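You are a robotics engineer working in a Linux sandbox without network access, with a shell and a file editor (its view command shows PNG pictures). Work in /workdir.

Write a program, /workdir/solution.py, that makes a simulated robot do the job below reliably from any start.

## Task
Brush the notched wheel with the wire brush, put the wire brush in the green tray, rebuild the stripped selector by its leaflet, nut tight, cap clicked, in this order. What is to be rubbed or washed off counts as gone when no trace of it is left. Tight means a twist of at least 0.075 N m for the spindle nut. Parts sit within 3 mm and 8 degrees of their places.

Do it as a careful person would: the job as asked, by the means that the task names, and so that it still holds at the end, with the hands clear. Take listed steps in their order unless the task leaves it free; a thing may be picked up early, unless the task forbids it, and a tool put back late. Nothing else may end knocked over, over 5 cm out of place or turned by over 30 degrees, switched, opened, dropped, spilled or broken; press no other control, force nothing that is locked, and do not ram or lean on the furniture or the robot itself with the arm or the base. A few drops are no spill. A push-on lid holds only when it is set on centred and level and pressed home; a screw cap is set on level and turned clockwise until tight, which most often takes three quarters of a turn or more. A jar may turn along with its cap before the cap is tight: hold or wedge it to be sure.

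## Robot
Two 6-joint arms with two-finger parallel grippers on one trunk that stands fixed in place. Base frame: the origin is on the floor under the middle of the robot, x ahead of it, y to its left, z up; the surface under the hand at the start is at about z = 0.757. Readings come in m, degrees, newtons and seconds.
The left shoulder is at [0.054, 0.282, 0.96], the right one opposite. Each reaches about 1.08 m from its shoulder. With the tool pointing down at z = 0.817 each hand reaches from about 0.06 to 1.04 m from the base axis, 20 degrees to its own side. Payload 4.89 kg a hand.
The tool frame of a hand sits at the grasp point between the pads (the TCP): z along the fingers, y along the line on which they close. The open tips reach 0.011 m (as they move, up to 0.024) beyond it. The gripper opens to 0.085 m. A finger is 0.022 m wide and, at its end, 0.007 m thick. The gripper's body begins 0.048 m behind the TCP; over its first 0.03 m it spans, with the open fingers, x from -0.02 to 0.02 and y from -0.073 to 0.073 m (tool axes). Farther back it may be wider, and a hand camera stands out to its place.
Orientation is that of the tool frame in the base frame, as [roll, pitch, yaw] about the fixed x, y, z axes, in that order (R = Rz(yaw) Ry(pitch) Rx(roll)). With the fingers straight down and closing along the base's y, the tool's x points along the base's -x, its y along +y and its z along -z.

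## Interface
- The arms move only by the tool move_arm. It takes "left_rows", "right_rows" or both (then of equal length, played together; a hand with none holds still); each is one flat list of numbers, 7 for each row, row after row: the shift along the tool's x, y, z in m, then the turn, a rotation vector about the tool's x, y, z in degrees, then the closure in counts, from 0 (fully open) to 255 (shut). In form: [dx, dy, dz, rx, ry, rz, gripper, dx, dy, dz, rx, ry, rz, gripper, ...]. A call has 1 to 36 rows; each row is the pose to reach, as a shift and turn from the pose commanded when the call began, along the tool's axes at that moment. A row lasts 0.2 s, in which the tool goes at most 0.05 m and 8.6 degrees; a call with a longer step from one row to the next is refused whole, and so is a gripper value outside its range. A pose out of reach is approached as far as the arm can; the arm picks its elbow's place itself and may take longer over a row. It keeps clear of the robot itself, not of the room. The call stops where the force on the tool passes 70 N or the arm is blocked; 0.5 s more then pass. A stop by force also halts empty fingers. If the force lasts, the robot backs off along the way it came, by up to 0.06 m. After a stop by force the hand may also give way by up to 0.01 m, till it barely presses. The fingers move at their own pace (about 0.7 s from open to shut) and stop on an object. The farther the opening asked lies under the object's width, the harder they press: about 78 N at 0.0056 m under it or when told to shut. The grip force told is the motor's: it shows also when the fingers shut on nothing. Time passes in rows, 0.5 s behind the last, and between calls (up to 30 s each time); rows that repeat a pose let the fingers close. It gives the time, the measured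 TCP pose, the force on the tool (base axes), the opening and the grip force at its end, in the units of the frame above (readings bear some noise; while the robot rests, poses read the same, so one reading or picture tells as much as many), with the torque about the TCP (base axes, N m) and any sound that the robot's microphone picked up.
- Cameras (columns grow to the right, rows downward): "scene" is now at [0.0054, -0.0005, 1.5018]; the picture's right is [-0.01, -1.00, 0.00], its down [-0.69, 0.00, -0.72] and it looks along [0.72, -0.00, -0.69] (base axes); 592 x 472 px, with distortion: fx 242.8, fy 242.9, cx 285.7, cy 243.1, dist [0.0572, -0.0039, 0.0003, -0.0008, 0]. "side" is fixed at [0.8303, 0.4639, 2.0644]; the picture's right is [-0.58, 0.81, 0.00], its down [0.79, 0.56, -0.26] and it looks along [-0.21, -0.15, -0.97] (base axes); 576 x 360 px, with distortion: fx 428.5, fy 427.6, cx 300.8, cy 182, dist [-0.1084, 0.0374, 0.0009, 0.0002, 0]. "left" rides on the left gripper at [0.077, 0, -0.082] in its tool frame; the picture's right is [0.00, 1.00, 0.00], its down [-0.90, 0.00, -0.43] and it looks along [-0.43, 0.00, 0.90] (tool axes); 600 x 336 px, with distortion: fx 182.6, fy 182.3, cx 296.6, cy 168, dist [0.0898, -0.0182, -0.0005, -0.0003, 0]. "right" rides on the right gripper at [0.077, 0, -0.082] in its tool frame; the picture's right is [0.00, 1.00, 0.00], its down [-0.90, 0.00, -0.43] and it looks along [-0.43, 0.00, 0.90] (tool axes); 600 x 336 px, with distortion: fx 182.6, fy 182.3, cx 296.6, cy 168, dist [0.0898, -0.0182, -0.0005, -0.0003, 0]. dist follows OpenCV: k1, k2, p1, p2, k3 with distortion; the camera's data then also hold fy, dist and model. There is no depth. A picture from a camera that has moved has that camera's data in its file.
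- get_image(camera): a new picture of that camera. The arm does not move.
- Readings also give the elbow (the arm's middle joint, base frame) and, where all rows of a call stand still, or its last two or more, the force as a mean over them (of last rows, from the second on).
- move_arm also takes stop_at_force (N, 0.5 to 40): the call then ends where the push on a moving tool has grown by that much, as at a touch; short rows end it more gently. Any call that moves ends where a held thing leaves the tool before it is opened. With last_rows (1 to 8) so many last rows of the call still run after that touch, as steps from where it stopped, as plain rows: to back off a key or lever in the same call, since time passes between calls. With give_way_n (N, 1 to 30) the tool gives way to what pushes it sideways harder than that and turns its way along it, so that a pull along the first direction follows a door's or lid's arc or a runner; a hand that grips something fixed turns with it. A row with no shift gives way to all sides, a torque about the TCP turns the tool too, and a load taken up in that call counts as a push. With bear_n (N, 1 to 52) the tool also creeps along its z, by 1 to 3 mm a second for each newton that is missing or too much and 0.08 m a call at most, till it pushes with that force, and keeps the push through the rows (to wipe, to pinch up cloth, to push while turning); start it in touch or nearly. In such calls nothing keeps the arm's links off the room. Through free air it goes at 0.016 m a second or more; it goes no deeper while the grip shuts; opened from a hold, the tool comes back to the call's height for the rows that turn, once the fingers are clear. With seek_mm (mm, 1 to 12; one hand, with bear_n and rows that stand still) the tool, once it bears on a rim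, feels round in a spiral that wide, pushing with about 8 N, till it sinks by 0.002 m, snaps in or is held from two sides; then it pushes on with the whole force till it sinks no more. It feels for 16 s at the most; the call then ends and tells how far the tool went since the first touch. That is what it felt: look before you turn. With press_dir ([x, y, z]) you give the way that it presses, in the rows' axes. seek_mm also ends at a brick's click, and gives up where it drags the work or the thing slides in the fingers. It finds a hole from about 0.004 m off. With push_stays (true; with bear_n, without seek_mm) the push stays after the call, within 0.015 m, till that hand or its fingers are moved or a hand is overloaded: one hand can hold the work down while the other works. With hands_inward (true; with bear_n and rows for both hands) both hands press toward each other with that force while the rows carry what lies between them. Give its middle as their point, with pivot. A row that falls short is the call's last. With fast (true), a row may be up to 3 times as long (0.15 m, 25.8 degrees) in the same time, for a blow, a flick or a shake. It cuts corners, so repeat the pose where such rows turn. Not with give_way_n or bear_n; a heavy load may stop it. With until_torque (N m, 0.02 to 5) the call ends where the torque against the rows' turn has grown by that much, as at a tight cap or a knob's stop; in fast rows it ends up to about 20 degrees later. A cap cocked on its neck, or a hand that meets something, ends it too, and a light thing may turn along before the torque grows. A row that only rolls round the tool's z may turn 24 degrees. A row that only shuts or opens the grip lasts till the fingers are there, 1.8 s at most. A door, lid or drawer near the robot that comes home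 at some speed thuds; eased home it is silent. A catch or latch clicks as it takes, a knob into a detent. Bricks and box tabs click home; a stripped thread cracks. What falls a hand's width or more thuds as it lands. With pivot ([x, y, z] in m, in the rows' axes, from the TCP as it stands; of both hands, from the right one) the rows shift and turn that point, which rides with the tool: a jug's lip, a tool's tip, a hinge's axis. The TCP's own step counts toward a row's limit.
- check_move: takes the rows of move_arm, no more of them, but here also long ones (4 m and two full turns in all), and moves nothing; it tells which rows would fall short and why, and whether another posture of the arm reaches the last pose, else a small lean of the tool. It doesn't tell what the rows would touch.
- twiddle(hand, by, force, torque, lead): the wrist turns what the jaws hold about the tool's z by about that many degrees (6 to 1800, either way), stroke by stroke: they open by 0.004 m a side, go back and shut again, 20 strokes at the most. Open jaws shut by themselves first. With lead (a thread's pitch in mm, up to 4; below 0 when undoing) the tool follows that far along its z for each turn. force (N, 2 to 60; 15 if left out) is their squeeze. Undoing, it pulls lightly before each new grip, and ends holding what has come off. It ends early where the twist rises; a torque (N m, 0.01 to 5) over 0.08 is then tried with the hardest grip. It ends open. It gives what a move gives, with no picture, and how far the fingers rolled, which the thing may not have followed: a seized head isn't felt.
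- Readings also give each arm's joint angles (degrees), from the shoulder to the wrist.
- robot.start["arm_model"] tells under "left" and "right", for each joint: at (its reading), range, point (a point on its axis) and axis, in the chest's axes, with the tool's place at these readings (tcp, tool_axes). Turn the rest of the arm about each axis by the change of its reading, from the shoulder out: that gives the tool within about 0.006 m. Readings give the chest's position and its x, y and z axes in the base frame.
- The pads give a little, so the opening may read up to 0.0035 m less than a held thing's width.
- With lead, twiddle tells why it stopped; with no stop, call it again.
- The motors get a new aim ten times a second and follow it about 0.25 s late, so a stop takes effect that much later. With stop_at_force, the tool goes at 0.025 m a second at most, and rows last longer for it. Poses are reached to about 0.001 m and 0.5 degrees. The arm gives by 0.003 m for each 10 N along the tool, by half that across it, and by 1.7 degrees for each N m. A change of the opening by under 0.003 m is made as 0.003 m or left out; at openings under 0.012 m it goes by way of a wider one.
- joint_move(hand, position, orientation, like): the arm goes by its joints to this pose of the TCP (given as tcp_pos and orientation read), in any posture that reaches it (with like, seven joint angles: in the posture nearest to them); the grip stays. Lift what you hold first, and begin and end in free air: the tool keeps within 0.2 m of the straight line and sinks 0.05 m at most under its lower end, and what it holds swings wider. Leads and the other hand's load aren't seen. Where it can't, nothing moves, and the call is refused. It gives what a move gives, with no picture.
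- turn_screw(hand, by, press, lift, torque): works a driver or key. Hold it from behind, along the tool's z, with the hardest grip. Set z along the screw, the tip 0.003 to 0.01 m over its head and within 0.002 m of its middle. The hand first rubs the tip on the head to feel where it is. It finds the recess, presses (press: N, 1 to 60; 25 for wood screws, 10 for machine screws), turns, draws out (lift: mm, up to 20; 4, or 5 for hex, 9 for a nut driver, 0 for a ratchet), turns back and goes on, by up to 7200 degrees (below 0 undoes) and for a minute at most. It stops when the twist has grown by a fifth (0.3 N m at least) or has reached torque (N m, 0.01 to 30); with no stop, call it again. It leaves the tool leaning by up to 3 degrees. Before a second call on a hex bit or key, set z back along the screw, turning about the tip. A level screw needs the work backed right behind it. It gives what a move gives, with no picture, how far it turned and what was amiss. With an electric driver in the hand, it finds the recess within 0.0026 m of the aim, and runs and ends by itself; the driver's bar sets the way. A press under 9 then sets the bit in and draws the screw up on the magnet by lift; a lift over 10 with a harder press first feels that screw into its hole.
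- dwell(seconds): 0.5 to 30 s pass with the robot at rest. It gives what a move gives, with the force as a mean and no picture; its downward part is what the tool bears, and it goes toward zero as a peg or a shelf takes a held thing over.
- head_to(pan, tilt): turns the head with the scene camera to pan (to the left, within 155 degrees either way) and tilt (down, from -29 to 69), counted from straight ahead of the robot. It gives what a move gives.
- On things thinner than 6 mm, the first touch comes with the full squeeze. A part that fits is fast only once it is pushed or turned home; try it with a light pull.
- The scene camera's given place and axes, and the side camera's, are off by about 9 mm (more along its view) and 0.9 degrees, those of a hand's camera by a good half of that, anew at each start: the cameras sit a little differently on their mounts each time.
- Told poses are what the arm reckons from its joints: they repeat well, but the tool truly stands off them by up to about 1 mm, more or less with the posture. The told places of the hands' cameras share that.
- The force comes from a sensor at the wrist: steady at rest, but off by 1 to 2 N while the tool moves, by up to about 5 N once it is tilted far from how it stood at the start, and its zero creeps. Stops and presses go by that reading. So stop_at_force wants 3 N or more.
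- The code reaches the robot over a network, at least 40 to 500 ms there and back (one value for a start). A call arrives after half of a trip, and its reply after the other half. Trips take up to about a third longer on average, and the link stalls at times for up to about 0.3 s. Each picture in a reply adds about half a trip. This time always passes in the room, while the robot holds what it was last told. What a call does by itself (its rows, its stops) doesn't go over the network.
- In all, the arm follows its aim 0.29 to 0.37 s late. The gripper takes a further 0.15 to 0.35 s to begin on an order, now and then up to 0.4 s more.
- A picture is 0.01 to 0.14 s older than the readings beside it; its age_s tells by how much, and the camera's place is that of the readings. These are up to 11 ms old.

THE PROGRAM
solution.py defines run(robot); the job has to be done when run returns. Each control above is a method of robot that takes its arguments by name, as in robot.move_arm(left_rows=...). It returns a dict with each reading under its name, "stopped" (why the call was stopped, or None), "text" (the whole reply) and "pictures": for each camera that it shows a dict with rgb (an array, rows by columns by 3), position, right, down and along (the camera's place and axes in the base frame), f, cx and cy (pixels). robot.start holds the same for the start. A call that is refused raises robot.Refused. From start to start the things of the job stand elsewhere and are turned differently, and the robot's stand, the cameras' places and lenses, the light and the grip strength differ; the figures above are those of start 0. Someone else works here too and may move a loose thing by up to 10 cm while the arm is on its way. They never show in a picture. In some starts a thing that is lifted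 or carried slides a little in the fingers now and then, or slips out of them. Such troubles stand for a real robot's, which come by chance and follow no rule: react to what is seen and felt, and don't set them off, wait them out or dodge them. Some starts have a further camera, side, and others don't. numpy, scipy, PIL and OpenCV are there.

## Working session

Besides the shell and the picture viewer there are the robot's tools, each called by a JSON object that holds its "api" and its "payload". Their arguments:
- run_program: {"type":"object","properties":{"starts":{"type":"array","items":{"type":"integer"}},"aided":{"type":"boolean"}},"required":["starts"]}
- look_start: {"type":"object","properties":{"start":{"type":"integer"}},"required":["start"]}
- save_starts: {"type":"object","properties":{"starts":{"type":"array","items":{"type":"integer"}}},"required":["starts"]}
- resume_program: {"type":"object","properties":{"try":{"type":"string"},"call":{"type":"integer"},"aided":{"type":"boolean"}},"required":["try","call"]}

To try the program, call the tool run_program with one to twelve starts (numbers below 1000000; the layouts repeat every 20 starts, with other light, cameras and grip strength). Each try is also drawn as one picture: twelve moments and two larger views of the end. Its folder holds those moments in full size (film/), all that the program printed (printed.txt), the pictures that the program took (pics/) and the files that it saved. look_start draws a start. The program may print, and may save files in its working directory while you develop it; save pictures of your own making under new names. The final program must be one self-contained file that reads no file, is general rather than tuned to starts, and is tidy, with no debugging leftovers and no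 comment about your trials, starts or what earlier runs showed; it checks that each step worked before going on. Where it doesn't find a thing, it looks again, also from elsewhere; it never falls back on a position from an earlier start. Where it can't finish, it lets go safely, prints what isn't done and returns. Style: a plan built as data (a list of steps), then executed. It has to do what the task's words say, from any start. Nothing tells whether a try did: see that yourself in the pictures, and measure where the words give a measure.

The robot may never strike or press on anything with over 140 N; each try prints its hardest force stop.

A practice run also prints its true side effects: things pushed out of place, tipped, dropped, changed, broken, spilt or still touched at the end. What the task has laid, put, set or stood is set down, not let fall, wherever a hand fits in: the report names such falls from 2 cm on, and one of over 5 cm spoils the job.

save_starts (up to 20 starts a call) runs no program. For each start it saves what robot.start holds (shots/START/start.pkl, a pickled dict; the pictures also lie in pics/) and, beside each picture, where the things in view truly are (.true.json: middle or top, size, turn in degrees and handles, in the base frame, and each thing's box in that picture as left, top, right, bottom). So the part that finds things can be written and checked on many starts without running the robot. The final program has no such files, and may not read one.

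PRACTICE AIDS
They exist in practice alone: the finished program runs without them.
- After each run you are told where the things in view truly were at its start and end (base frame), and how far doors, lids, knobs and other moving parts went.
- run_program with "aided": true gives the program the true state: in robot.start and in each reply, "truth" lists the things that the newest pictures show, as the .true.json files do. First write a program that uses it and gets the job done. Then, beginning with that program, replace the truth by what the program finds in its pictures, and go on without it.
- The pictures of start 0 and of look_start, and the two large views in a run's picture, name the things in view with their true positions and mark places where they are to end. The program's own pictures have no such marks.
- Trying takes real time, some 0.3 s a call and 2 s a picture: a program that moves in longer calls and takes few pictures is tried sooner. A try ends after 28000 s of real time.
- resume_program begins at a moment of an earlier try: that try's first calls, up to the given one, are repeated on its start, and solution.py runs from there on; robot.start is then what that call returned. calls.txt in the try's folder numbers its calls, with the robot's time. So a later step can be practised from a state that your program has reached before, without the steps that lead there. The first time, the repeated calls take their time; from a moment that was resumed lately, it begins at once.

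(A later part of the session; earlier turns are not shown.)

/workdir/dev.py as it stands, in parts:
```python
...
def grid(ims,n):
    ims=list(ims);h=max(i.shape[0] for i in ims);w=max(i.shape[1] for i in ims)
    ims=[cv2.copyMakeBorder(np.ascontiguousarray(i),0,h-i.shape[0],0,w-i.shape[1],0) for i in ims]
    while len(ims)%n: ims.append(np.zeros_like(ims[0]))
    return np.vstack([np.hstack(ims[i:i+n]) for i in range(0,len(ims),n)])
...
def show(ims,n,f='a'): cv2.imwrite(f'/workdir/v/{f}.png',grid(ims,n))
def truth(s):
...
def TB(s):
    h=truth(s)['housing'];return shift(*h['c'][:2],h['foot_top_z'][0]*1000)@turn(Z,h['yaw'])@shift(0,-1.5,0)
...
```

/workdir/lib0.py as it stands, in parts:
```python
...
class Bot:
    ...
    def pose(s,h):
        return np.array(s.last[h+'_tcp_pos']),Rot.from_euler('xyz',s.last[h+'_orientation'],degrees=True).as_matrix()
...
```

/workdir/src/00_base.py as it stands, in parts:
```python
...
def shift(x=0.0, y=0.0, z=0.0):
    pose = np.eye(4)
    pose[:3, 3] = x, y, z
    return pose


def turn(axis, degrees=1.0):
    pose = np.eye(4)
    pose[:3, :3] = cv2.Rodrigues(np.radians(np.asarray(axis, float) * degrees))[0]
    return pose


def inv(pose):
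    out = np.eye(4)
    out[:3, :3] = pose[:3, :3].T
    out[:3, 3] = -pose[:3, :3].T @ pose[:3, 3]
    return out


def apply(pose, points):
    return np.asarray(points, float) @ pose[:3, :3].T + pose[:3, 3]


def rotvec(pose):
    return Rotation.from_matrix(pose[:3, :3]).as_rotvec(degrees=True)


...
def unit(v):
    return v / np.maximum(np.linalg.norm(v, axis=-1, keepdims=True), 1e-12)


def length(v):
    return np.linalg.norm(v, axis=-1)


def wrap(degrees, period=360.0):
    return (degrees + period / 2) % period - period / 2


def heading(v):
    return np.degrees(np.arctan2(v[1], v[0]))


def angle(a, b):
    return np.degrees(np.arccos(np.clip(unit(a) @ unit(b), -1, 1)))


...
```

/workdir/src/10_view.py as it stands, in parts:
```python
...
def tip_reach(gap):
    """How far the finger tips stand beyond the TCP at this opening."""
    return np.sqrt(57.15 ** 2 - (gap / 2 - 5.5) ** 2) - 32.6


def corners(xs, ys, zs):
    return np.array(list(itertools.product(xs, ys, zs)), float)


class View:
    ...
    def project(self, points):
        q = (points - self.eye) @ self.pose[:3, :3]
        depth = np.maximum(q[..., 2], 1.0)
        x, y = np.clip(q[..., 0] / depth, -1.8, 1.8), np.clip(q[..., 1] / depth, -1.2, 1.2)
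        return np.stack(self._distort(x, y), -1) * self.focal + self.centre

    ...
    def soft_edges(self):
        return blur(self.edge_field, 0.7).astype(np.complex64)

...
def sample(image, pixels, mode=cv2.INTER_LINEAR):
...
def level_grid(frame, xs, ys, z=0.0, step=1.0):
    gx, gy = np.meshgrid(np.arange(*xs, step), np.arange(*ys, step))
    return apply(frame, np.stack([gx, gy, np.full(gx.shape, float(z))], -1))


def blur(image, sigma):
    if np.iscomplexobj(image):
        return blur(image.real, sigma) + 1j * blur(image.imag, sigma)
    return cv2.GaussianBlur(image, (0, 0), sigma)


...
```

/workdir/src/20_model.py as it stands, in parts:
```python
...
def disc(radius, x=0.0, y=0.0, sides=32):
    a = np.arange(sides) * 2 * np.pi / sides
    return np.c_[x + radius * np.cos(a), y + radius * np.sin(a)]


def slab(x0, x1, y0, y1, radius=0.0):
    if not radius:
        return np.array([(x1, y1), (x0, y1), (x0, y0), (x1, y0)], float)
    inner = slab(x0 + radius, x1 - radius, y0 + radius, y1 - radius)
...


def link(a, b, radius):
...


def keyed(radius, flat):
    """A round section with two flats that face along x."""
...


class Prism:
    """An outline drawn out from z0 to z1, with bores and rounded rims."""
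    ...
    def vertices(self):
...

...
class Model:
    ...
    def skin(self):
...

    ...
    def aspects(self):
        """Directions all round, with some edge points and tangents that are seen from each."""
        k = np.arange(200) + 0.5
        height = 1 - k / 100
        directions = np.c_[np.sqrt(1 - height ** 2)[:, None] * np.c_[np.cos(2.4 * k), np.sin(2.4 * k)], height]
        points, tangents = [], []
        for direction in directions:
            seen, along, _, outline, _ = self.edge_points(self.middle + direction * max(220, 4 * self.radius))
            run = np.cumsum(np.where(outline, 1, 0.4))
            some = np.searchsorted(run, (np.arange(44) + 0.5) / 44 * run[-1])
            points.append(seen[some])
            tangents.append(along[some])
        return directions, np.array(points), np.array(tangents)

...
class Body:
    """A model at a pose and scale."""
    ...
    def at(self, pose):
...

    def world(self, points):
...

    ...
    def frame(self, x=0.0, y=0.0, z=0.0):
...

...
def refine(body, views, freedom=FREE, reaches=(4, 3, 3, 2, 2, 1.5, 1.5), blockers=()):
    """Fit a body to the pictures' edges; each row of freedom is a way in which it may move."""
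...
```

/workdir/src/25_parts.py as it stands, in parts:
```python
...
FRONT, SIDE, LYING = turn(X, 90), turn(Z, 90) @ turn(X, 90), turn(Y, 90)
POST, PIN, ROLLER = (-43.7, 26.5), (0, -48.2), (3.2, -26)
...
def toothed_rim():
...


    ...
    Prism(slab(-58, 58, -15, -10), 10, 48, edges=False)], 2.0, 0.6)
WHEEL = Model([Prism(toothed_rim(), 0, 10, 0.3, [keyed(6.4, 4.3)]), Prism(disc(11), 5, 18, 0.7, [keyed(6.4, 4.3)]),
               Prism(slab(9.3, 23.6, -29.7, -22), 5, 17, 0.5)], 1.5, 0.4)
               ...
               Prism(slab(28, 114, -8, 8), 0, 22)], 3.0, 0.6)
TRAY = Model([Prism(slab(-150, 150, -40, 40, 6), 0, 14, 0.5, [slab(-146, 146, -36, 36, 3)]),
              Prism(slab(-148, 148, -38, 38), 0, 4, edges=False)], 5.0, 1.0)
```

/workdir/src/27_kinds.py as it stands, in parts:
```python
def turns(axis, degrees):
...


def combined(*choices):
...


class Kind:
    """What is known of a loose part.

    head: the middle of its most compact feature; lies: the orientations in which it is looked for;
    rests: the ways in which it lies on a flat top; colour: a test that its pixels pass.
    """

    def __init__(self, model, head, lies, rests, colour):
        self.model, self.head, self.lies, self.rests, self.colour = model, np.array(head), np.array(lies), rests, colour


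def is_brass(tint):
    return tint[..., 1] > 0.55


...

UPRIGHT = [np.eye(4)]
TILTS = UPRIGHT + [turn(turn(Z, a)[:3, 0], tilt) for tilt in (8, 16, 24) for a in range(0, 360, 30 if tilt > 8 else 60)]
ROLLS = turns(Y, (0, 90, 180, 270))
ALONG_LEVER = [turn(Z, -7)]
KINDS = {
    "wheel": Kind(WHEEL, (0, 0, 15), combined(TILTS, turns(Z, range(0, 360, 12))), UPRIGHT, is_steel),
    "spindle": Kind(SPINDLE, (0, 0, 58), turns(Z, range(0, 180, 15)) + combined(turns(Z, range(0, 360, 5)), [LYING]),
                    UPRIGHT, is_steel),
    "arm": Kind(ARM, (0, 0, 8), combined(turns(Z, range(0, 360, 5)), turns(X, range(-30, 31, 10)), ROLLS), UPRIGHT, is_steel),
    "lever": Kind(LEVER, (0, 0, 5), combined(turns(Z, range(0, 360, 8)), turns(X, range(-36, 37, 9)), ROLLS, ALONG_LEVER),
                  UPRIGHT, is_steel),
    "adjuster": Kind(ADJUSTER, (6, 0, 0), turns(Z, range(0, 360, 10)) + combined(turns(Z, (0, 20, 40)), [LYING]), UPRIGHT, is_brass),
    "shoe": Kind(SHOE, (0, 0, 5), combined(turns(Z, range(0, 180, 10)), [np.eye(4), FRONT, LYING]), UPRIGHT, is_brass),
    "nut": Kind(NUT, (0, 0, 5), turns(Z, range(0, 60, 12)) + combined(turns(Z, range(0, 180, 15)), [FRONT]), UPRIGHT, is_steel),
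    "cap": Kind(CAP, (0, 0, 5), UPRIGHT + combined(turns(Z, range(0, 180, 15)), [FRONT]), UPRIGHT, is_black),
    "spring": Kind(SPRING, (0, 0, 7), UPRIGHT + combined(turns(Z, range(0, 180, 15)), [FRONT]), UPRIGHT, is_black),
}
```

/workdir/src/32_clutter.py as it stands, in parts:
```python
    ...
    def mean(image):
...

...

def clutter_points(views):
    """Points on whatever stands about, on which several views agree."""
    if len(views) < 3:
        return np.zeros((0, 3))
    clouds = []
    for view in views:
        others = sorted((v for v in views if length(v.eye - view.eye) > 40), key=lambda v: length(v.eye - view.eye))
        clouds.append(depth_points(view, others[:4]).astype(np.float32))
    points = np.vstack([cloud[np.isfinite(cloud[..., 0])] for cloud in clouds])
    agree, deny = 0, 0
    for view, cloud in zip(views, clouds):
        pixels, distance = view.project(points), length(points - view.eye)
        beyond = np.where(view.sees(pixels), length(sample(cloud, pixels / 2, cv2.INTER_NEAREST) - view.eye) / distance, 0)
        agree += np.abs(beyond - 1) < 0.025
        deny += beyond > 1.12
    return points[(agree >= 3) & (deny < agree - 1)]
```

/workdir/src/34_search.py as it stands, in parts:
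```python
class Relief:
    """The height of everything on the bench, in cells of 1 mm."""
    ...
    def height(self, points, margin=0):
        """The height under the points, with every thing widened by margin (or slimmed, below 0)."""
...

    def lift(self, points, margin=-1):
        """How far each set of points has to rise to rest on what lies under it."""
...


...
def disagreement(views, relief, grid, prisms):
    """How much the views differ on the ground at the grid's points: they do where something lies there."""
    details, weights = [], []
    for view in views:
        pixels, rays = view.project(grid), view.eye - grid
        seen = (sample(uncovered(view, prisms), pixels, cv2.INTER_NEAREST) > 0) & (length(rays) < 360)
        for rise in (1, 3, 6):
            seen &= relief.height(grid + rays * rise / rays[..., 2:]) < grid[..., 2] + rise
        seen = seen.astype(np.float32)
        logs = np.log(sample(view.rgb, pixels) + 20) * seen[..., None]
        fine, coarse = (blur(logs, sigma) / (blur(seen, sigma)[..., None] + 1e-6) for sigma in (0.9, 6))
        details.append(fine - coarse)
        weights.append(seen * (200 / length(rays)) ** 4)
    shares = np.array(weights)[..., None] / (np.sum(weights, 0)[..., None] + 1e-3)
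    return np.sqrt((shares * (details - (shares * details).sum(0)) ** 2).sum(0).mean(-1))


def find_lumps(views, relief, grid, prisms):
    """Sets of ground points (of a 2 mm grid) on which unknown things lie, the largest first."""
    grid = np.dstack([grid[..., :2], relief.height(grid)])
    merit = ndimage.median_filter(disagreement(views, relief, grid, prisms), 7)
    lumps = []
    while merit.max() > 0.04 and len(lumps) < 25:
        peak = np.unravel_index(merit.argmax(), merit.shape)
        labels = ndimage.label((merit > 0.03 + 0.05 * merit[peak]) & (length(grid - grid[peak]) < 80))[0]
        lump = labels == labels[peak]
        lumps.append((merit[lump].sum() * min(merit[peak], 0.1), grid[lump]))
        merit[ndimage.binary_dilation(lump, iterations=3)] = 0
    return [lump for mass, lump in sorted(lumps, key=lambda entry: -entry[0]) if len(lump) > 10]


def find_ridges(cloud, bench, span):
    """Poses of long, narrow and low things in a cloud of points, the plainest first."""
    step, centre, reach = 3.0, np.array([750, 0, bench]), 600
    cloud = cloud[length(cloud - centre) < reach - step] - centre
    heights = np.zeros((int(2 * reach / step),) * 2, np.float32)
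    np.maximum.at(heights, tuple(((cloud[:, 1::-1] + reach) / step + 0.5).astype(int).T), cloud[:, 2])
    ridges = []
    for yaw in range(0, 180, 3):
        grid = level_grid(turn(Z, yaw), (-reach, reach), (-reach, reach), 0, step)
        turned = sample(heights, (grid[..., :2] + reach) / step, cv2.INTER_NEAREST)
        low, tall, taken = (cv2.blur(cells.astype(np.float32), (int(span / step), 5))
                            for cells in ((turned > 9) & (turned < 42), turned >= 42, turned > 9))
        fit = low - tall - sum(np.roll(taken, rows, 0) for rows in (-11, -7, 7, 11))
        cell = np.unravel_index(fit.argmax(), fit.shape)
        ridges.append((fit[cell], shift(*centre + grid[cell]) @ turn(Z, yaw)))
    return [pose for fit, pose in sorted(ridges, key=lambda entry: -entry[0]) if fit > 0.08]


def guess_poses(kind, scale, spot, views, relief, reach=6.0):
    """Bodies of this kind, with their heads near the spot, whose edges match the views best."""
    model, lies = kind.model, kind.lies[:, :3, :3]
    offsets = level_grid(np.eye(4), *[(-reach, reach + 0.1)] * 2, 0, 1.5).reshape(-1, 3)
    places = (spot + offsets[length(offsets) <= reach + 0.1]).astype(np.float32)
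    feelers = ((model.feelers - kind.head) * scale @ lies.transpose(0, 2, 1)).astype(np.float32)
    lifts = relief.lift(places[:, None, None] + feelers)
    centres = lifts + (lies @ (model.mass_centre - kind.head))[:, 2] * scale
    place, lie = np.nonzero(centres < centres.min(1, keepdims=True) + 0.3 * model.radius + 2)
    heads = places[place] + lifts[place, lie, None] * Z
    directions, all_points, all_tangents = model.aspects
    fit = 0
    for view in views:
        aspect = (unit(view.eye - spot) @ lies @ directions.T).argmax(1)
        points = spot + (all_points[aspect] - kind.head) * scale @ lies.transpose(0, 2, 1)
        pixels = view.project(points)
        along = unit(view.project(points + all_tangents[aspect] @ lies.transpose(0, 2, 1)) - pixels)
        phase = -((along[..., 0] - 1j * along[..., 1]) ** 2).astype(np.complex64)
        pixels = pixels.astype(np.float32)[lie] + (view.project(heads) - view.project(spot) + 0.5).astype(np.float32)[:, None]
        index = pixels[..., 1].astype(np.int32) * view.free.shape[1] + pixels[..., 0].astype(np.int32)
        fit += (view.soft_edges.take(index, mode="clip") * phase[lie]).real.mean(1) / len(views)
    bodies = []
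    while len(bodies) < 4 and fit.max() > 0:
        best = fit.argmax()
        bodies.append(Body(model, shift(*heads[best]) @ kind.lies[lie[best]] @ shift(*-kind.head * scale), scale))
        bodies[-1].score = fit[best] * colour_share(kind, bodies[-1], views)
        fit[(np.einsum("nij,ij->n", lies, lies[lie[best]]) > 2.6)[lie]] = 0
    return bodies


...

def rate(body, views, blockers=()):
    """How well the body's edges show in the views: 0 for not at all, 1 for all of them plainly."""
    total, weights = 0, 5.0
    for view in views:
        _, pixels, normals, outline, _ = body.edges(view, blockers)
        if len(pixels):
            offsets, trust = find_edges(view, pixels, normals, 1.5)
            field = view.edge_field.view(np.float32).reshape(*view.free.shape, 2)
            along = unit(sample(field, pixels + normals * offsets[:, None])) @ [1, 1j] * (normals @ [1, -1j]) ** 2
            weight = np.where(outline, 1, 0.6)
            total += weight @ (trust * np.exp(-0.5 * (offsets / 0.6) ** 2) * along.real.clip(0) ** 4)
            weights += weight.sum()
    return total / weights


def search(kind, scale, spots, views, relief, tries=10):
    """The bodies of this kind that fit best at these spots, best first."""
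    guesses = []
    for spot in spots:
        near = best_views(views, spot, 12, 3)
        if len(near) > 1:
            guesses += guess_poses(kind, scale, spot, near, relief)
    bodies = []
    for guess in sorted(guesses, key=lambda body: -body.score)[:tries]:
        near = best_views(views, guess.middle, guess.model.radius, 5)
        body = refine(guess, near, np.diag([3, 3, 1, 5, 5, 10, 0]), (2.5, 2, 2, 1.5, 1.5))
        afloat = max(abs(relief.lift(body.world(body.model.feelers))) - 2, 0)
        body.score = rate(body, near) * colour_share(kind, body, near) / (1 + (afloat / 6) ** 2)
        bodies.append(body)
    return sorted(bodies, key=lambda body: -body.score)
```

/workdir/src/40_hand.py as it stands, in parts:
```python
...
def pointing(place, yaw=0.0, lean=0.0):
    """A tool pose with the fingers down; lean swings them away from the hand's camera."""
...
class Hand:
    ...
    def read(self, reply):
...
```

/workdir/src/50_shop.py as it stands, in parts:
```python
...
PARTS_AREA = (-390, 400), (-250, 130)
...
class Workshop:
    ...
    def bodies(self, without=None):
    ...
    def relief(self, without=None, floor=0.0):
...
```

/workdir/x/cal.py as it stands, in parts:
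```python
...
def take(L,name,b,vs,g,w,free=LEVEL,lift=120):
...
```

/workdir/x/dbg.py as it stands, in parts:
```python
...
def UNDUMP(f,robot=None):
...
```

{"api": "run_program", "payload": {"starts": [4,15]}}

```text
start 4: the program ran to its end; ended at 305 s after 211 calls; force stops 0; side effects: none; picture: runs/019_start4/film.png
truly, at the start (base frame, m): wire brush middle [1.028, -0.02, 0.78], turned -151.0 degrees; notched wheel middle [0.751, 0.076, 0.79], turned 103.0 degrees; green tray top [0.818, -0.356, 0.769], turned -78.0 degrees; shift arm middle [0.616, 0.059, 0.783], turned -102.0 degrees; selector spindle middle [0.774, 0.003, 0.805], turned -77.0 degrees; lever spring middle [0.537, 0.295, 0.772], turned -75.0 degrees; detent lever middle [0.518, 0.36, 0.771], turned 66.0 degrees; brass shoe middle [0.677, 0.328, 0.779], turned 158.0 degrees; cable adjuster middle [0.671, -0.015, 0.779], turned 13.0 degrees; cable adjuster middle [0.684, -0.075, 0.779], turned 13.0 degrees; spindle nut middle [0.652, 0.289, 0.779], turned 124.0 degrees; black pivot cap middle [0.588, 0.32, 0.779], turned 55.0 degrees; selector parts board middle [0.681, 0.177, 0.779], turned -77.0 degrees; selector housing middle [0.722, 0.196, 0.817], turned -77.0 degrees; green tray middle [0.818, -0.356, 0.772], turned -78.0 degrees; piston middle [0.749, -0.535, 0.797], turned -47.0 degrees
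truly, at the end (base frame, m): wire brush middle [1.028, -0.02, 0.78], turned -151.0 degrees; notched wheel middle [0.751, 0.076, 0.79], turned 103.0 degrees; green tray top [0.818, -0.356, 0.769], turned -78.0 degrees; shift arm middle [0.616, 0.059, 0.783], turned -102.0 degrees; selector spindle middle [0.774, 0.003, 0.805], turned -77.0 degrees; detent lever middle [0.518, 0.36, 0.771], turned 66.0 degrees; brass shoe middle [0.677, 0.328, 0.779], turned 158.0 degrees; cable adjuster middle [0.671, -0.015, 0.779], turned 13.0 degrees; cable adjuster middle [0.684, -0.075, 0.779], turned 13.0 degrees; green tray middle [0.818, -0.356, 0.772], turned -78.0 degrees; rubber clog middle [1.09, -0.362, 0.798], turned -82.0 degrees; rubber clog middle [1.198, -0.326, 0.798], turned -82.0 degrees; piston middle [0.749, -0.535, 0.797], turned -47.0 degrees; stator plate middle [0.753, -0.621, 0.776], turned -67.0 degrees; degreaser spray middle [1.146, -0.661, 0.901], turned -57.0 degrees; gear selector leaflet middle [0.558, 0.804, 0.89], turned -80.0 degrees
truly, parts that move: roller lever turns from 0 (shut) to 18 (open) degrees: 0 at the start, 0 to 0 on the way, 0 at the end; selector wheel turns from -36 (shut) to 36 (open) degrees: 0 at the start, 0 to 0 on the way, 0 at the end; degreaser spray trigger turns from 0 (shut) to 20 (open) degrees: -0 at the start, -0 to -0 on the way, -0 at the end; lever roller turns from 0 (shut) to 360 (open) degrees: 0.1 at the start, 0.1 to 0.1 on the way, 0.1 at the end

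start 15: the program ran to its end; ended at 304 s after 211 calls; force stops 0; side effects: none; picture: runs/019_start15/film.png
truly, at the start (base frame, m): wire brush middle [0.87, -0.491, 0.778], turned 14.0 degrees; notched wheel middle [0.677, -0.251, 0.789], turned 66.0 degrees; green tray top [0.555, -0.586, 0.767], turned -92.0 degrees; shift arm middle [0.567, -0.19, 0.782], turned 132.0 degrees; selector spindle middle [0.662, -0.316, 0.805], turned -104.0 degrees; lever spring middle [0.591, 0.04, 0.779], turned 136.0 degrees; detent lever middle [0.671, 0.145, 0.778], turned 0.0 degrees; brass shoe middle [0.783, 0.13, 0.777], turned 122.0 degrees; cable adjuster middle [0.556, -0.285, 0.778], turned -14.0 degrees; cable adjuster middle [0.54, -0.348, 0.778], turned -14.0 degrees; spindle nut middle [0.647, -0.053, 0.777], turned 93.0 degrees; black pivot cap middle [0.64, -0.013, 0.777], turned -104.0 degrees; green tray middle [0.555, -0.586, 0.77], turned -92.0 degrees; selector parts board middle [0.656, -0.109, 0.777], turned -104.0 degrees; selector housing middle [0.703, -0.11, 0.817], turned -104.0 degrees; piston middle [0.399, -0.777, 0.793], turned -74.0 degrees
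truly, at the end (base frame, m): wire brush middle [0.87, -0.491, 0.778], turned 14.0 degrees; notched wheel middle [0.677, -0.251, 0.789], turned 66.0 degrees; green tray top [0.555, -0.586, 0.767], turned -92.0 degrees; shift arm middle [0.567, -0.19, 0.782], turned 132.0 degrees; selector spindle middle [0.662, -0.316, 0.805], turned -104.0 degrees; lever spring middle [0.591, 0.04, 0.779], turned 136.0 degrees; detent lever middle [0.671, 0.145, 0.778], turned 0.0 degrees; brass shoe middle [0.783, 0.13, 0.777], turned 122.0 degrees; cable adjuster middle [0.556, -0.285, 0.778], turned -14.0 degrees; spindle nut middle [0.647, -0.053, 0.777], turned 93.0 degrees; black pivot cap middle [0.64, -0.013, 0.777], turned -104.0 degrees; scooter side panel middle [1.143, -0.535, 0.886], turned -104.0 degrees; steel strap middle [1.01, -0.313, 0.783], turned -67.0 degrees; domed hub cap middle [0.947, -0.282, 0.802], turned -104.0 degrees; flywheel side crankcase middle [0.94, -0.213, 0.794], turned -104.0 degrees; rubber clog middle [0.895, -0.789, 0.797], turned -108.0 degrees
truly, parts that move: roller lever turns from 0 (shut) to 18 (open) degrees: 0.1 at the start, 0.1 to 0.1 on the way, 0.1 at the end; selector wheel turns from -36 (shut) to 36 (open) degrees: 0 at the start, 0 to 0 on the way, 0 at the end; lever roller turns from 0 (shut) to 360 (open) degrees: 0.2 at the start, 0.2 to 0.2 on the way, 0.2 at the end
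```

```bash
cd /workdir; cat runs/019_start*/log.txt | cut -c1-900; cat > t.py <<'EOF'
from dev import *
out=[]
for d in sys.argv[1:]:
    D=UNDUMP(d+'/inv.p');shop=D['shop'];shop.clutter=D['cloud'];r=shop.relief()
    g=level_grid(shop.housing.pose,(-800,800),(-400,600),0,2)
    im=cv2.applyColorMap((np.sqrt(r.height(g)-shop.bench+.1)*14).clip(0,255).astype(np.uint8),cv2.COLORMAP_JET)
    for l,_ in D['lumps']:
        q=apply(inv(shop.housing.pose),l);im[((q[:,1]+400)/2+.5).astype(int),((q[:,0]+800)/2+.5).astype(int)]=255
    for P in D['ridges'][:1]:
        q=((apply(inv(shop.housing.pose)@P,[[-120,0,0],[120,0,0]])[:,:2]+[800,400])/2).astype(int)
        for p in q: cv2.circle(im,tuple(p),3,(0,0,255),-1)
    out.append(im[::-1])
show(out,2)
EOF
python3 t.py runs/019_start*
```

```text
[0|0|c0] /workdir/runs/019_start15 2 True
[93|145|c46] surveyed 762.7041796840642 0.99781129953917 403
[93|145|c47] [([344.0, -61.0], 1777), ([153.0, 17.0], 1114), ([-376.0, -83.0], 317), ([114.0, -108.0], 603), ([308.0, 31.0], 743), ([-244.0, -86.0], 246), ([-80.0, -80.0], 207), ([-120.0, -138.0], 139), ([-42.0, -63.0], 135), ([275.0, -93.0], 213), ([-103.0, 58.0], 452), ([-304.0, -62.0], 488), ([-257.0, 31.0], 166), ([209.0, -95.0], 159), ([-210.0, 63.0], 465), ([82.0, 51.0], 94), ([234.0, 52.0], 76), ([391.0, 0.0], 43), ([235.0, -233.0], 41), ([-388.0, 45.0], 36), ([-300.0, 29.0], 53)]
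[211|303|c53] done
[0|0|c0] /workdir/runs/019_start4 2 True
[92|136|c44] surveyed 765.870612847172 0.9485905472037194 403
[92|136|c45] [([111.0, -123.0], 639), ([-207.0, -158.0], 272), ([124.0, 10.0], 614), ([273.0, 47.0], 821), ([165.0, 9.0], 253), ([307.0, -66.0], 743), ([82.0, 17.0], 384), ([199.0, -90.0], 200), ([261.0, -90.0], 197), ([-138.0, -9.0], 179), ([-151.0, -97.0], 122), ([153.0, 79.0], 362), ([-105.0, -43.0], 113), ([-132.0, -154.0], 146), ([-102.0, 58.0], 338), ([-292.0, 5.0], 281), ([340.0, -26.0], 200), ([-115.0, -213.0], 142), ([3.0, -172.0], 139), ([83.0, 67.0], 75), ([3.0, 103.0], 104), ([238.0, -235.0], 60), ([-262.0, 68.0], 79), ([161.0, -157.0], 63), ([279.0, -238.0], 14)]
[211|304|c51] done
```

View /workdir/v/a.png

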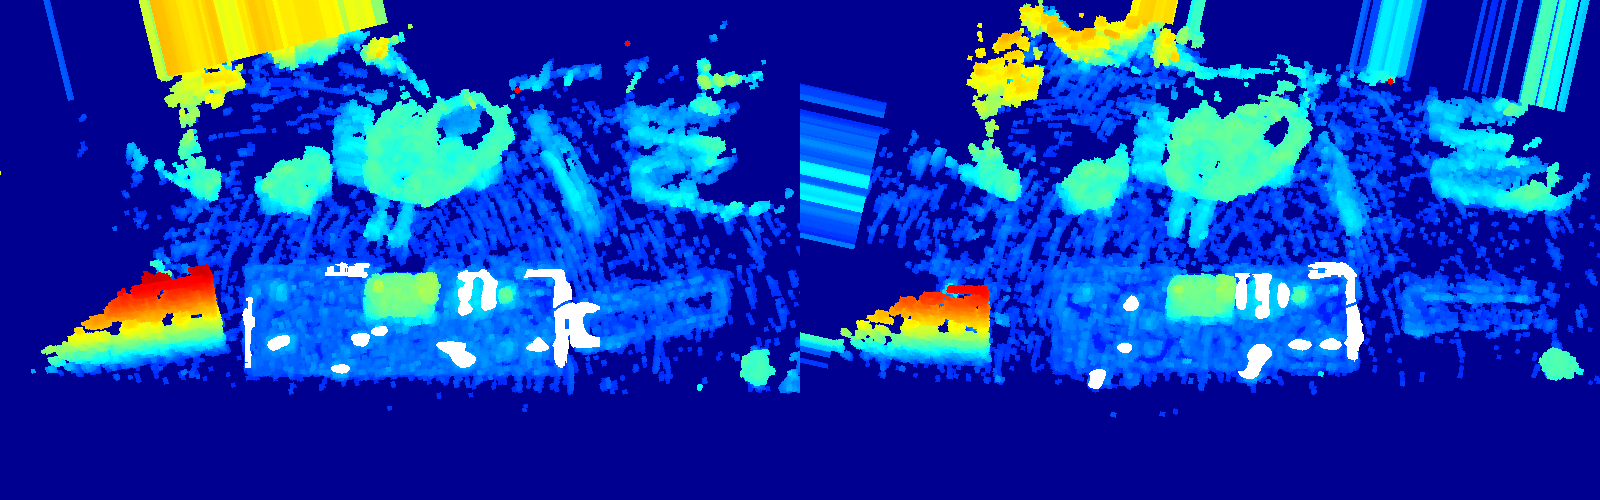

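```bash
cd /workdir && python3 - <<'EOF'
s=open('src/34_search.py').read()
s=s.replace('''    return np.sqrt((shares * (details - (shares * details).sum(0)) ** 2).sum(0).mean(-1))
''','''    common = (shares * details).sum(0)
    contrast = cv2.morphologyEx(common, cv2.MORPH_GRADIENT, np.ones((3, 3))).mean(-1)
    return np.sqrt((shares * (details - common) ** 2).sum(0).mean(-1)) - 0.12 * contrast
''')
s=s.replace("merit.max() > 0.04 and","merit.max() > 0.035 and").replace("merit > 0.03 + 0.05 * merit[peak]","merit > 0.025 + 0.05 * merit[peak]")
s=s.replace("lumps.append((merit[lump].sum() * min(merit[peak], 0.1), grid[lump]))","lumps.append(grid[lump])")
s=s.replace("    return [lump for mass, lump in sorted(lumps, key=lambda entry: -entry[0]) if len(lump) > 10]","    return [lump for lump in lumps if len(lump) > 10]").replace("the largest first","the plainest first")
s=s.replace("(turned > 9) & (turned < 42), turned >= 42, turned > 9)","(turned > 9) & (turned < 42), turned >= 42, turned > 12)")
open('src/34_search.py','w').write(s)
s=open('src/32_clutter.py').read()
s=s.replace("def clutter_points(views):","def clutter_points(views, bench):")
s=s.replace("points = np.vstack([cloud[np.isfinite(cloud[..., 0])] for cloud in clouds])","""points = np.vstack([cloud[cloud[..., 2] > bench + 6 + (length(cloud - view.eye) / 140) ** 2]
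                        for view, cloud in zip(views, clouds)])""")
open('src/32_clutter.py','w').write(s)
EOF
cat > t.py <<'EOF'
from dev import *
out=[]
for d in sys.argv[1:]:
    s=int(d.split('start')[1]);T=truth(s)
    D=UNDUMP(d+'/inv.p');shop=D['shop'];H=shop.housing.pose;print((inv(TB(s))@H)[:3,3],rotvec(inv(TB(s))@H))
    prisms=[b.world(p.vertices()) for b in shop.bodies() for p in b.model.prisms][1:]
    r=Relief(shop.bench,[shop.board]);g=level_grid(H,*PARTS_AREA,0,2);g[...,2]=r.height(g)
    m=disagreement(shop.views,r,g,prisms)
    for mm in (m,ndimage.median_filter(m,7)): out.append(cv2.applyColorMap((mm*2500).clip(0,255).astype(np.uint8),cv2.COLORMAP_JET)[::-1])
    ls=find_lumps(shop.views,r,g,prisms)
    print([(lambda n:(n if length((T[n]['c']-l.mean(0))[:2])<45 else '-')+str(len(l)))(min(T,key=lambda n:length((T[n]['c']-l.mean(0))[:2])+99*(n in('board','housing')))) for l in ls])
    c=clutter_points(shop.views,shop.bench);shop.clutter=c;r=shop.relief()
    out.append(cv2.applyColorMap((np.sqrt(r.height(level_grid(H,(-500,800),(-100,500),0,3))-shop.bench+.1)*18).clip(0,255).astype(np.uint8),cv2.COLORMAP_JET)[::-1])
    print([(length((P[:3,3]-T['brush']['c'])[:2]).round(),wrap(heading(P[:3,0])-T['brush']['yaw'],180).round()) for P in find_ridges(c,shop.bench,210)[:3]])
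show(out,3)
EOF
python3 t.py runs/019_start* | sed 's/np.float64//g'
```

```text
[ 0.96 -0.38 -0.32] [0.   0.   0.28]
['-279', 'lever223', 'wheel1068', 'spring111', 'arm567', 'nut130', '-961', 'cap197', '-794', 'shoe150', 'adjuster2182', 'adjuster130', '-437', '-72', '-40', '-188', '-432', '-35', '-72', '-14', '-54', 'shoe74']
[((17.0), (4.0)), ((11.0), (1.0)), ((607.0), (64.0))]
[-0.99 -0.13  0.41] [ 0.    0.   -0.41]
['lever227', 'arm608', 'nut101', 'adjuster2187', 'cap109', 'adjuster191', 'spring94', 'spindle252', 'wheel600', 'shoe172', 'wheel346', '-68', '-358', '-63', '-174', '-789', '-79', '-219', '-14', '-84']
[((575.0), (67.0)), ((86.0), (-2.0)), ((341.0), (79.0))]
```

View /workdir/v/a.png

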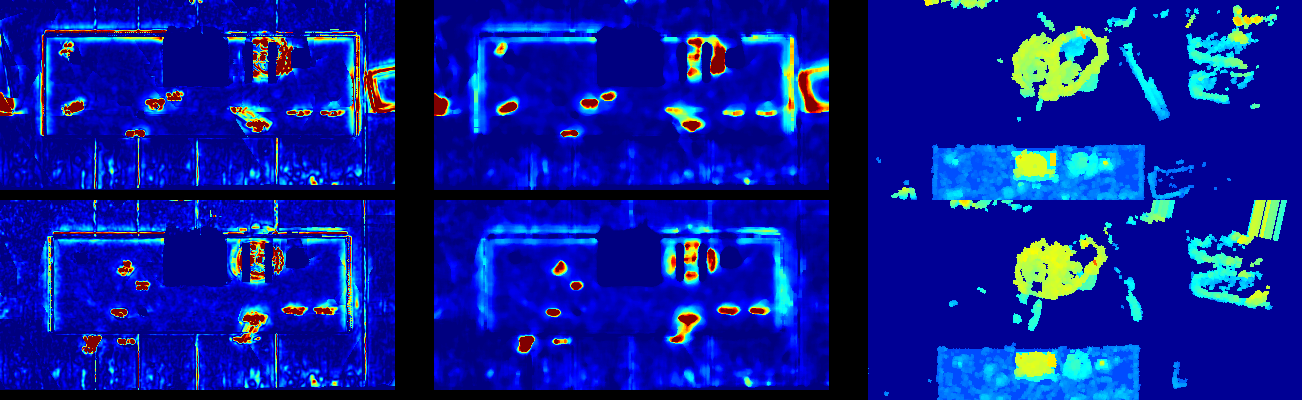

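```bash
cd /workdir && python3 - <<'EOF'
s=open('src/34_search.py').read()
a=s.index("        seen = seen.astype(np.float32)");b=s.index("        weights.append(")
s=s[:a]+'''        logs, detail = np.log(sample(view.rgb, pixels) + 20), 0
        for level in (upper, ~upper):
            mask = (seen & level).astype(np.float32)[..., None]
            fine, coarse = (blur(logs * mask, sigma) / (blur(mask, sigma)[..., None] + 1e-6) for sigma in (0.9, 6))
            detail += (fine - coarse) * mask
        details.append(detail)
'''+s[b:]
s=s.replace('''    details, weights = [], []
''','''    details, weights = [], []
    upper = grid[..., 2] > grid[..., 2].min() + 4
''').replace("weights.append(seen * (200 / length(rays)) ** 4)","weights.append(np.float32(seen * (200 / length(rays)) ** 4))")
a=s.index("def guess_poses");b=s.index("def rate(");c=s.index("def search(")
s=s[:a]+'''def guess_poses(part, scale, spot, views, relief):
    """Bodies of this part, with their heads within 4.5 mm of the spot, whose edges match the views best."""
    lies = part.lies[:, :3, :3]
    feelers = ((part.feelers - part.head) * scale @ lies.transpose(0, 2, 1)).astype(np.float32)
    squares = (spot + corners((-3, 0, 3), (-3, 0, 3), [0])).astype(np.float32)
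    lifts = relief.lift(squares[:, None, None] + feelers)
    centres = lifts + (lies @ (part.mass_centre - part.head))[:, 2] * scale
    square, lie = np.nonzero(centres < centres.min(1, keepdims=True) + 0.3 * part.radius + 2)
    heads = ((squares[square] + lifts[square, lie, None] * Z)[:, None] + corners((-0.75, 0.75), (-0.75, 0.75), [0])).reshape(-1, 3)
    lie = np.repeat(lie, 4)
    directions, all_points, all_tangents = part.aspects
    fit = np.zeros(len(lie))
    for view in views:
        aspect = (unit(view.eye - spot) @ lies @ directions.T).argmax(1)
        turned = lies.transpose(0, 2, 1).astype(np.float32)
        flatten = (view.project(spot + np.eye(3) * 0.5) - view.project(spot - np.eye(3) * 0.5)).astype(np.float32)
        offsets = (all_points[aspect] - part.head.astype(np.float32)) @ turned * np.float32(scale)
        nearness = 1 / (1 + offsets @ np.float32(view.pose[:3, 2] / ((spot - view.eye) @ view.pose[:3, 2])))
        along = unit(all_tangents[aspect] @ (turned @ flatten))
        phase = -(along[..., 0] - 1j * along[..., 1]) ** 2
        pixels = (offsets @ flatten * nearness[..., None])[lie] + np.float32(view.project(heads) + 0.5)[:, None]
        index = pixels[..., 1].astype(np.int32) * view.free.shape[1] + pixels[..., 0].astype(np.int32)
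        fit += (view.soft_edges.take(index, mode="clip") * phase[lie]).real.mean(1) / len(views)
        keep = np.argsort(-fit)[:len(fit) // 4 + 300]
        fit, heads, lie = fit[keep], heads[keep], lie[keep]
    bodies = []
    while len(bodies) < 4 and fit.max() > 0:
        best = fit.argmax()
        bodies.append(Body(part, shift(*heads[best]) @ part.lies[lie[best]] @ shift(*-part.head * scale), scale))
        bodies[-1].score = fit[best] * colour_share(bodies[-1], views)
        fit[(np.einsum("nij,ij->n", lies, lies[lie[best]]) > 2.6)[lie]] = 0
    return bodies


def colour_share(body, views):
    inside = body.world(body.model.skin[::len(body.model.skin) // 150])
    shares = [body.model.colour(sample(view.tint, view.project(inside))).mean() for view in views]
    return np.clip(0.2 + np.mean(shares) / 0.7, 0, 1)


'''+s[b:c]+'''def settle(guess, views, relief, blockers=()):
    """The guess fitted to the views, and scored by its edges, its colour and its support."""
    body = refine(guess, views, np.diag([3, 3, 1, 5, 5, 10, 0]), (2.5, 2, 2, 1.5, 1.5), blockers)
    afloat = max(abs(relief.lift(body.world(body.model.skin[::20]))) - 1.5, 0)
    body.score = rate(body, views, blockers) * colour_share(body, views) / (1 + (afloat / 4) ** 2)
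    return body


def search(part, scale, ground, views, relief, blockers=()):
    """The bodies of this part that fit best with their heads over these ground points, best first."""
    spots = np.unique(np.round(ground[:, :2] / 9), axis=0) * 9
    spots = np.c_[spots, relief.height(spots) + 8]
    guesses = [guess for spot in spots for guess in guess_poses(part, scale, spot, views, relief)]
    bodies = [settle(guess, views, relief, blockers) for guess in ranked(guesses)[:10]]
    return ranked(bodies)


def search_along(part, scale, line, views, relief):
    """The bodies of a long part that fit best along the x axis of a pose, best first."""
    bodies = []
    for way, offset in itertools.product((0, 180), range(-90, 91, 30)):
        body = refine(Body(part, line @ shift(offset) @ turn(Z, way), scale), views, np.diag([5, 5, 0, 0, 0, 3, 0]), (6, 4, 3, 2))
        body = max((body.at(body.frame(slide)) for slide in range(-15, 16, 3)), key=lambda b: rate(b, views))
        bodies.append(settle(body, views, relief))
    return ranked(bodies)


def ranked(bodies):
    return sorted(bodies, key=lambda body: -body.score)

'''
open('src/34_search.py','w').write(s)
s=open('src/20_model.py').read()
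s=s.replace("return directions, np.array(points), np.array(tangents)","return directions, np.float32(points), np.float32(tangents)")
open('src/20_model.py','w').write(s)

s=open('src/25_parts.py').read()
a=s.index('WHEEL = Model');b=s.index('TRAY = Model')
s=s[:a]+s[b:].rstrip()+'\n\n\n'
open('src/25_parts.py','w').write(s)
s=open('src/27_kinds.py').read()
a=s.index('class Kind');b=s.index('def is_brass');c=s.index('UPRIGHT = [')
s=s[:a]+s[b:c]+'''UPRIGHT = [np.eye(4)]
TILTS = UPRIGHT + [turn(turn(Z, a)[:3, 0], tilt) for tilt in (8, 16, 24) for a in range(0, 360, 30 if tilt > 8 else 60)]
ROLLS = turns(Y, (0, 90, 180, 270))
ALONG_LEVER = [turn(Z, -7)]


def spins(step, span=360):
    return turns(Z, range(0, span, step))


def either_way_up(height):
    return [np.eye(4), shift(0, 0, height) @ turn(X, 180)]


class Grip:
    """A way to hold a part: the fingers close over width on a point, with their tips depth beyond it.

    yaw and lean turn the tool as in pointing(); ahead shifts the pads toward the hand's camera.
    """

    def __init__(self, point, yaw, width, lean=0.0, depth=3.5, ahead=0.0, cost=0.0):
        self.point, self.yaw, self.width, self.lean = point, yaw, width, lean
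        self.depth, self.ahead, self.cost = depth, ahead, cost

    def tool(self, body):
        reach = self.depth * body.scale - tip_reach(self.width * body.scale)
        return body.frame(*self.point) @ pointing((0, 0, 0), self.yaw, self.lean) @ shift(self.ahead, 0, reach)


def all_round(point, yaw, width, cost=0.0):
    """The grips from every side that close on one point."""
    return [Grip(point, yaw + half_turn, width, lean, 3.0, ahead, cost + abs(ahead) / 2)
            for half_turn in (0, 180) for lean in range(0, 360, 15) for ahead in (0, -7, 7)]


class Part(Model):
    """A loose part.

    colour: a test that its pixels pass; head: the middle of its most compact feature;
    lies: the orientations in which it is looked for; twins: the motions that leave it unchanged;
    rests: the ways in which it may be set down; carries: grips with which to move it there.
    """

    def __init__(self, name, prisms, colour, head, lies, carries, twins=UPRIGHT, rests=UPRIGHT, **sampling):
        super().__init__(prisms, **sampling)
        self.name, self.colour, self.head, self.lies = name, colour, np.array(head), np.array(lies)
        self.carries, self.twins, self.rests = carries, twins, rests


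KEY_HOLE = keyed(6.4, 4.3)
ON_END_OR_SIDE = UPRIGHT + combined(spins(15, 180), [FRONT])

BRUSH = Part(
    "wire brush",
    [Prism([(-123, 0.5), (-90, 4), (-60, 11), (-30, 18), (0, 19), (30, 18), (123, 18), (123, 30), (30, 28), (0, 27.5),
            (-30, 27), (-60, 24.5), (-90, 19), (-123, 12)], -8, 8, 2, pose=FRONT), Prism(slab(28, 114, -8, 8), 0, 22)],
    is_steel, (0, 0, 23), UPRIGHT,
    [Grip((x, 0, 22), yaw, 18, lean, 9, cost=abs(x) / 4)
     for x in range(-40, 101, 20) for yaw in (0, 180) for lean in range(-45, 46, 15)],
    spacing=3.0, cell=0.6)
WHEEL = Part(
    "notched wheel",
    [Prism(toothed_rim(), 0, 10, 0.3, [KEY_HOLE]), Prism(disc(11), 5, 18, 0.7, [KEY_HOLE]),
     Prism(slab(9.3, 23.6, -29.7, -22), 5, 17, 0.5)],
    is_steel, (0, 0, 15), combined(TILTS, spins(12)),
    [Grip((0, 0, 15), yaw, 22) for yaw in (-20, -55, -90, 160, 125, 90)],
    spacing=1.5, cell=0.4)
ARM = Part(
    "shift arm",
    [Prism(slab(-11, 11, -11, 11, 3.5), 0, 12, 0.9, [KEY_HOLE]), Prism(link((0, -14), PIN, 6), 0.1, 9, 0.6),
     Prism(disc(3, *PIN), 5, 19, 0.8)],
    is_steel, (0, 0, 8), combined(spins(5), turns(X, range(-30, 31, 10)), ROLLS),
    all_round((0, -35, 4.5), 90, 12) + all_round((0, 0, 6), 90, 22) + all_round((0, -21.6, 5), 0, 65.2, 10),
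    rests=ROLLS)
SPINDLE = Part(
    "spindle",
    [Prism(disc(6), 15, 40, 0.4), Prism(keyed(5.9, 4.1), 0, 57.4, 0.5), Prism(disc(3.9), 50, 65.5, 1)],
    is_steel, (0, 0, 58), spins(15, 180) + combined(spins(5), [LYING], spins(90, 180)),
    all_round((0, 0, 33), 0, 12) + all_round((0, 0, 33), 90, 12),
    twins=spins(180))
LEVER = Part(
    "detent lever",
    [Prism(disc(7), 0, 9, 0.8, [disc(3.6)]), Prism(link((1.2, -9), ROLLER, 4.2), 0.6, 5, 0.6),
     Prism(disc(4.5, *ROLLER), -9, 2, 0.5)],
    is_steel, (0, 0, 5), combined(spins(8), turns(X, range(-36, 37, 9)), ROLLS, ALONG_LEVER),
    all_round((0, 0, 4.5), 97, 14) + all_round((1.45, -11.75, 3), 7, 37.5, 10) + all_round((*ROLLER, -1), 97, 9, 15),
    rests=combined(ROLLS, ALONG_LEVER))
ADJUSTER = Part(
    "cable adjuster",
    [Prism(disc(6.35, sides=6), 0, 14, 0.3, pose=LYING @ turn(Z, 90)), Prism(disc(2.85), -14, 2, 1.5, pose=LYING)],
    is_brass, (6, 0, 0), spins(10) + combined(spins(20, 60), [LYING]),
    all_round((7, 0, 0), 0, 12.7),
    twins=turns(X, range(0, 360, 60)))
SHOE = Part(
    "brass shoe", [Prism(slab(-9, 9, -6, 6, 1.5), 0, 10, 0.4, [disc(3.1)])],
    is_brass, (0, 0, 5), combined(spins(10, 180), [np.eye(4), FRONT, LYING]),
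    all_round((0, 0, 5), 0, 12) + all_round((0, 0, 5), 90, 18) + all_round((4, 0, 5), 0, 12),
    twins=combined(spins(180), either_way_up(10)))
NUT = Part(
    "spindle nut", [Prism(disc(7.45, sides=6), 0, 9, 0.8, [disc(4.2)])],
    is_steel, (0, 0, 5), spins(12, 60) + ON_END_OR_SIDE[1:],
    all_round((0, 0, 4.5), 0, 12.9) + all_round((0, 0, 4.5), 90, 14.9, 10),
    twins=combined(spins(60), either_way_up(9)))
CAP = Part(
    "pivot cap", [Prism(disc(6.95), 0, 10, 1.4)],
    is_black, (0, 0, 5), ON_END_OR_SIDE, all_round((0, 0, 5), 0, 13.9), twins=spins(15))
SPRING = Part(
    "lever spring", [Prism(disc(6.4), 0, 13, 0.6, [disc(4.9)])],
    is_black, (0, 0, 7), ON_END_OR_SIDE, all_round((0, 0, 6.5), 0, 12.8), twins=combined(spins(15), either_way_up(13)))
KIT = WHEEL, ARM, SPINDLE, LEVER, ADJUSTER, ADJUSTER, SHOE, NUT, CAP, SPRING

'''
open('src/27_kinds.py','w').write(s)
EOF
cat >> dev.py <<'EOF'
def near(T,p):
    n=min(T,key=lambda n:length((T[n]['c']-p)[:2])+99*(n in('board','housing')));return n if length((T[n]['c']-p)[:2])<45 else '-'
def short(b): return b.model.name.split()[-1][:4]
EOF
cat > t.py <<'EOF'
from dev import *
for d in sys.argv[1:]:
    s=int(d.split('start')[1]);T=truth(s)
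    D=UNDUMP(d+'/inv.p');shop=D['shop'];H=shop.housing.pose
    prisms=[b.world(p.vertices()) for b in shop.bodies() for p in b.model.prisms][1:]
    r=Relief(shop.bench,[shop.board]);g=level_grid(H,*PARTS_AREA,0,2)
    print([near(T,l.mean(0))+str(len(l)) for l in find_lumps(shop.views,r,g,prisms)])
    for l,vs in D['lumps']:
        n=near(T,l.mean(0))
        if n=='-': continue
        t=time.time();bs=ranked([b for p in dict.fromkeys(KIT) for b in search(p,shop.scale,l,vs,r)[:1]])
        print(n,len(l),'%.0fs'%(time.time()-t),[int(length(v.eye-T[n]['c'])) for v in vs],' | '.join('%s %.2f t%.0f'%(short(b),b.score,angle(b.pose[:3,2],Z)) for b in bs[:4]),bs[0].middle-T[n]['c'])
EOF
python3 t.py runs/019_start*
```

```text
['-279', 'lever223', 'wheel1088', 'spring116', 'arm569', 'nut130', '-959', 'cap197', '-352', 'shoe132', 'adjuster2182', 'adjuster130', '-157', '-72', '-40', '-267', '-290', '-12', '-137', 'arm31']
lever 246 8s [124, 126, 128, 129] leve 0.46 t16 | spri 0.24 t8 | nut 0.23 t6 | cap 0.19 t92 [ 0.02 -0.44 -0.9 ]
spring 139 6s [128, 126, 126, 133] spri 0.54 t1 | cap 0.33 t3 | spin 0.28 t90 | leve 0.25 t6 [ 0.27  0.54 -0.51]
cap 207 7s [137, 136, 136, 132] cap 0.70 t2 | spri 0.33 t4 | nut 0.27 t3 | leve 0.24 t176 [ 0.14 -0.09 -1.11]
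nut 135 6s [136, 142, 142, 141] nut 0.53 t1 | cap 0.24 t2 | spri 0.20 t5 | leve 0.17 t176 [-0.57 -0.45 -1.25]
arm 603 12s [142, 153, 143, 146] arm 0.46 t1 | cap 0.26 t98 | nut 0.24 t89 | spin 0.23 t92 [-0.17  0.2  -1.11]
wheel 1114 18s [143, 156, 145, 126] whee 0.31 t3 | spin 0.26 t91 | arm 0.22 t74 | nut 0.18 t82 [-0.15 -0.94 -0.61]
adjuster2 213 7s [129, 126, 131, 134] adju 0.46 t2 | shoe 0.21 t90 | spri 0.07 t92 | cap 0.05 t90 [ 0.19 -0.76 -0.96]
['lever250', 'arm611', 'nut101', 'adjuster2184', 'cap109', 'adjuster191', 'spindle255', 'spring92', 'wheel611', 'shoe172', 'wheel293', '-63', '-70', '-214', '-118', '-200', '-28', '-262', '-79', '-14', '-61', '-161', '-146']
lever 272 8s [134, 133, 131, 138] leve 0.50 t17 | cap 0.45 t10 | spin 0.33 t89 | spri 0.32 t2 [-0.31 -0.1  -0.32]
shoe 179 7s [127, 126, 129, 134] shoe 0.66 t1 | adju 0.17 t3 | nut 0.14 t88 | leve 0.14 t91 [-0.18  0.11  0.55]
cap 122 5s [127, 124, 125, 134] cap 0.67 t1 | spri 0.34 t4 | nut 0.27 t2 | leve 0.27 t179 [ 0.4   0.62 -0.24]
wheel 384 11s [151, 115, 120, 151] spin 0.25 t89 | spri 0.17 t87 | cap 0.16 t96 | arm 0.15 t91 [ 40.7   61.88 -13.05]
wheel 614 12s [135, 157, 132, 117] whee 0.36 t1 | spin 0.28 t89 | spri 0.16 t94 | cap 0.15 t88 [-0.4   0.25  0.61]
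arm 639 13s [138, 143, 128, 129] arm 0.55 t2 | cap 0.23 t90 | spin 0.23 t91 | spri 0.22 t97 [ 0.02 -0.01  0.52]
spindle 253 8s [139, 152, 107, 115] nut 0.16 t85 | cap 0.16 t4 | spin 0.16 t87 | spri 0.14 t84 [  1.44  50.36 -17.71]
adjuster 200 8s [129, 141, 136, 138] adju 0.56 t1 | shoe 0.24 t88 | spri 0.07 t87 | cap 0.06 t86 [-0.39  1.33  0.67]
adjuster2 197 8s [131, 138, 134, 138] adju 0.49 t2 | shoe 0.20 t85 | spri 0.07 t88 | cap 0.05 t87 [0.08 0.96 0.66]
```

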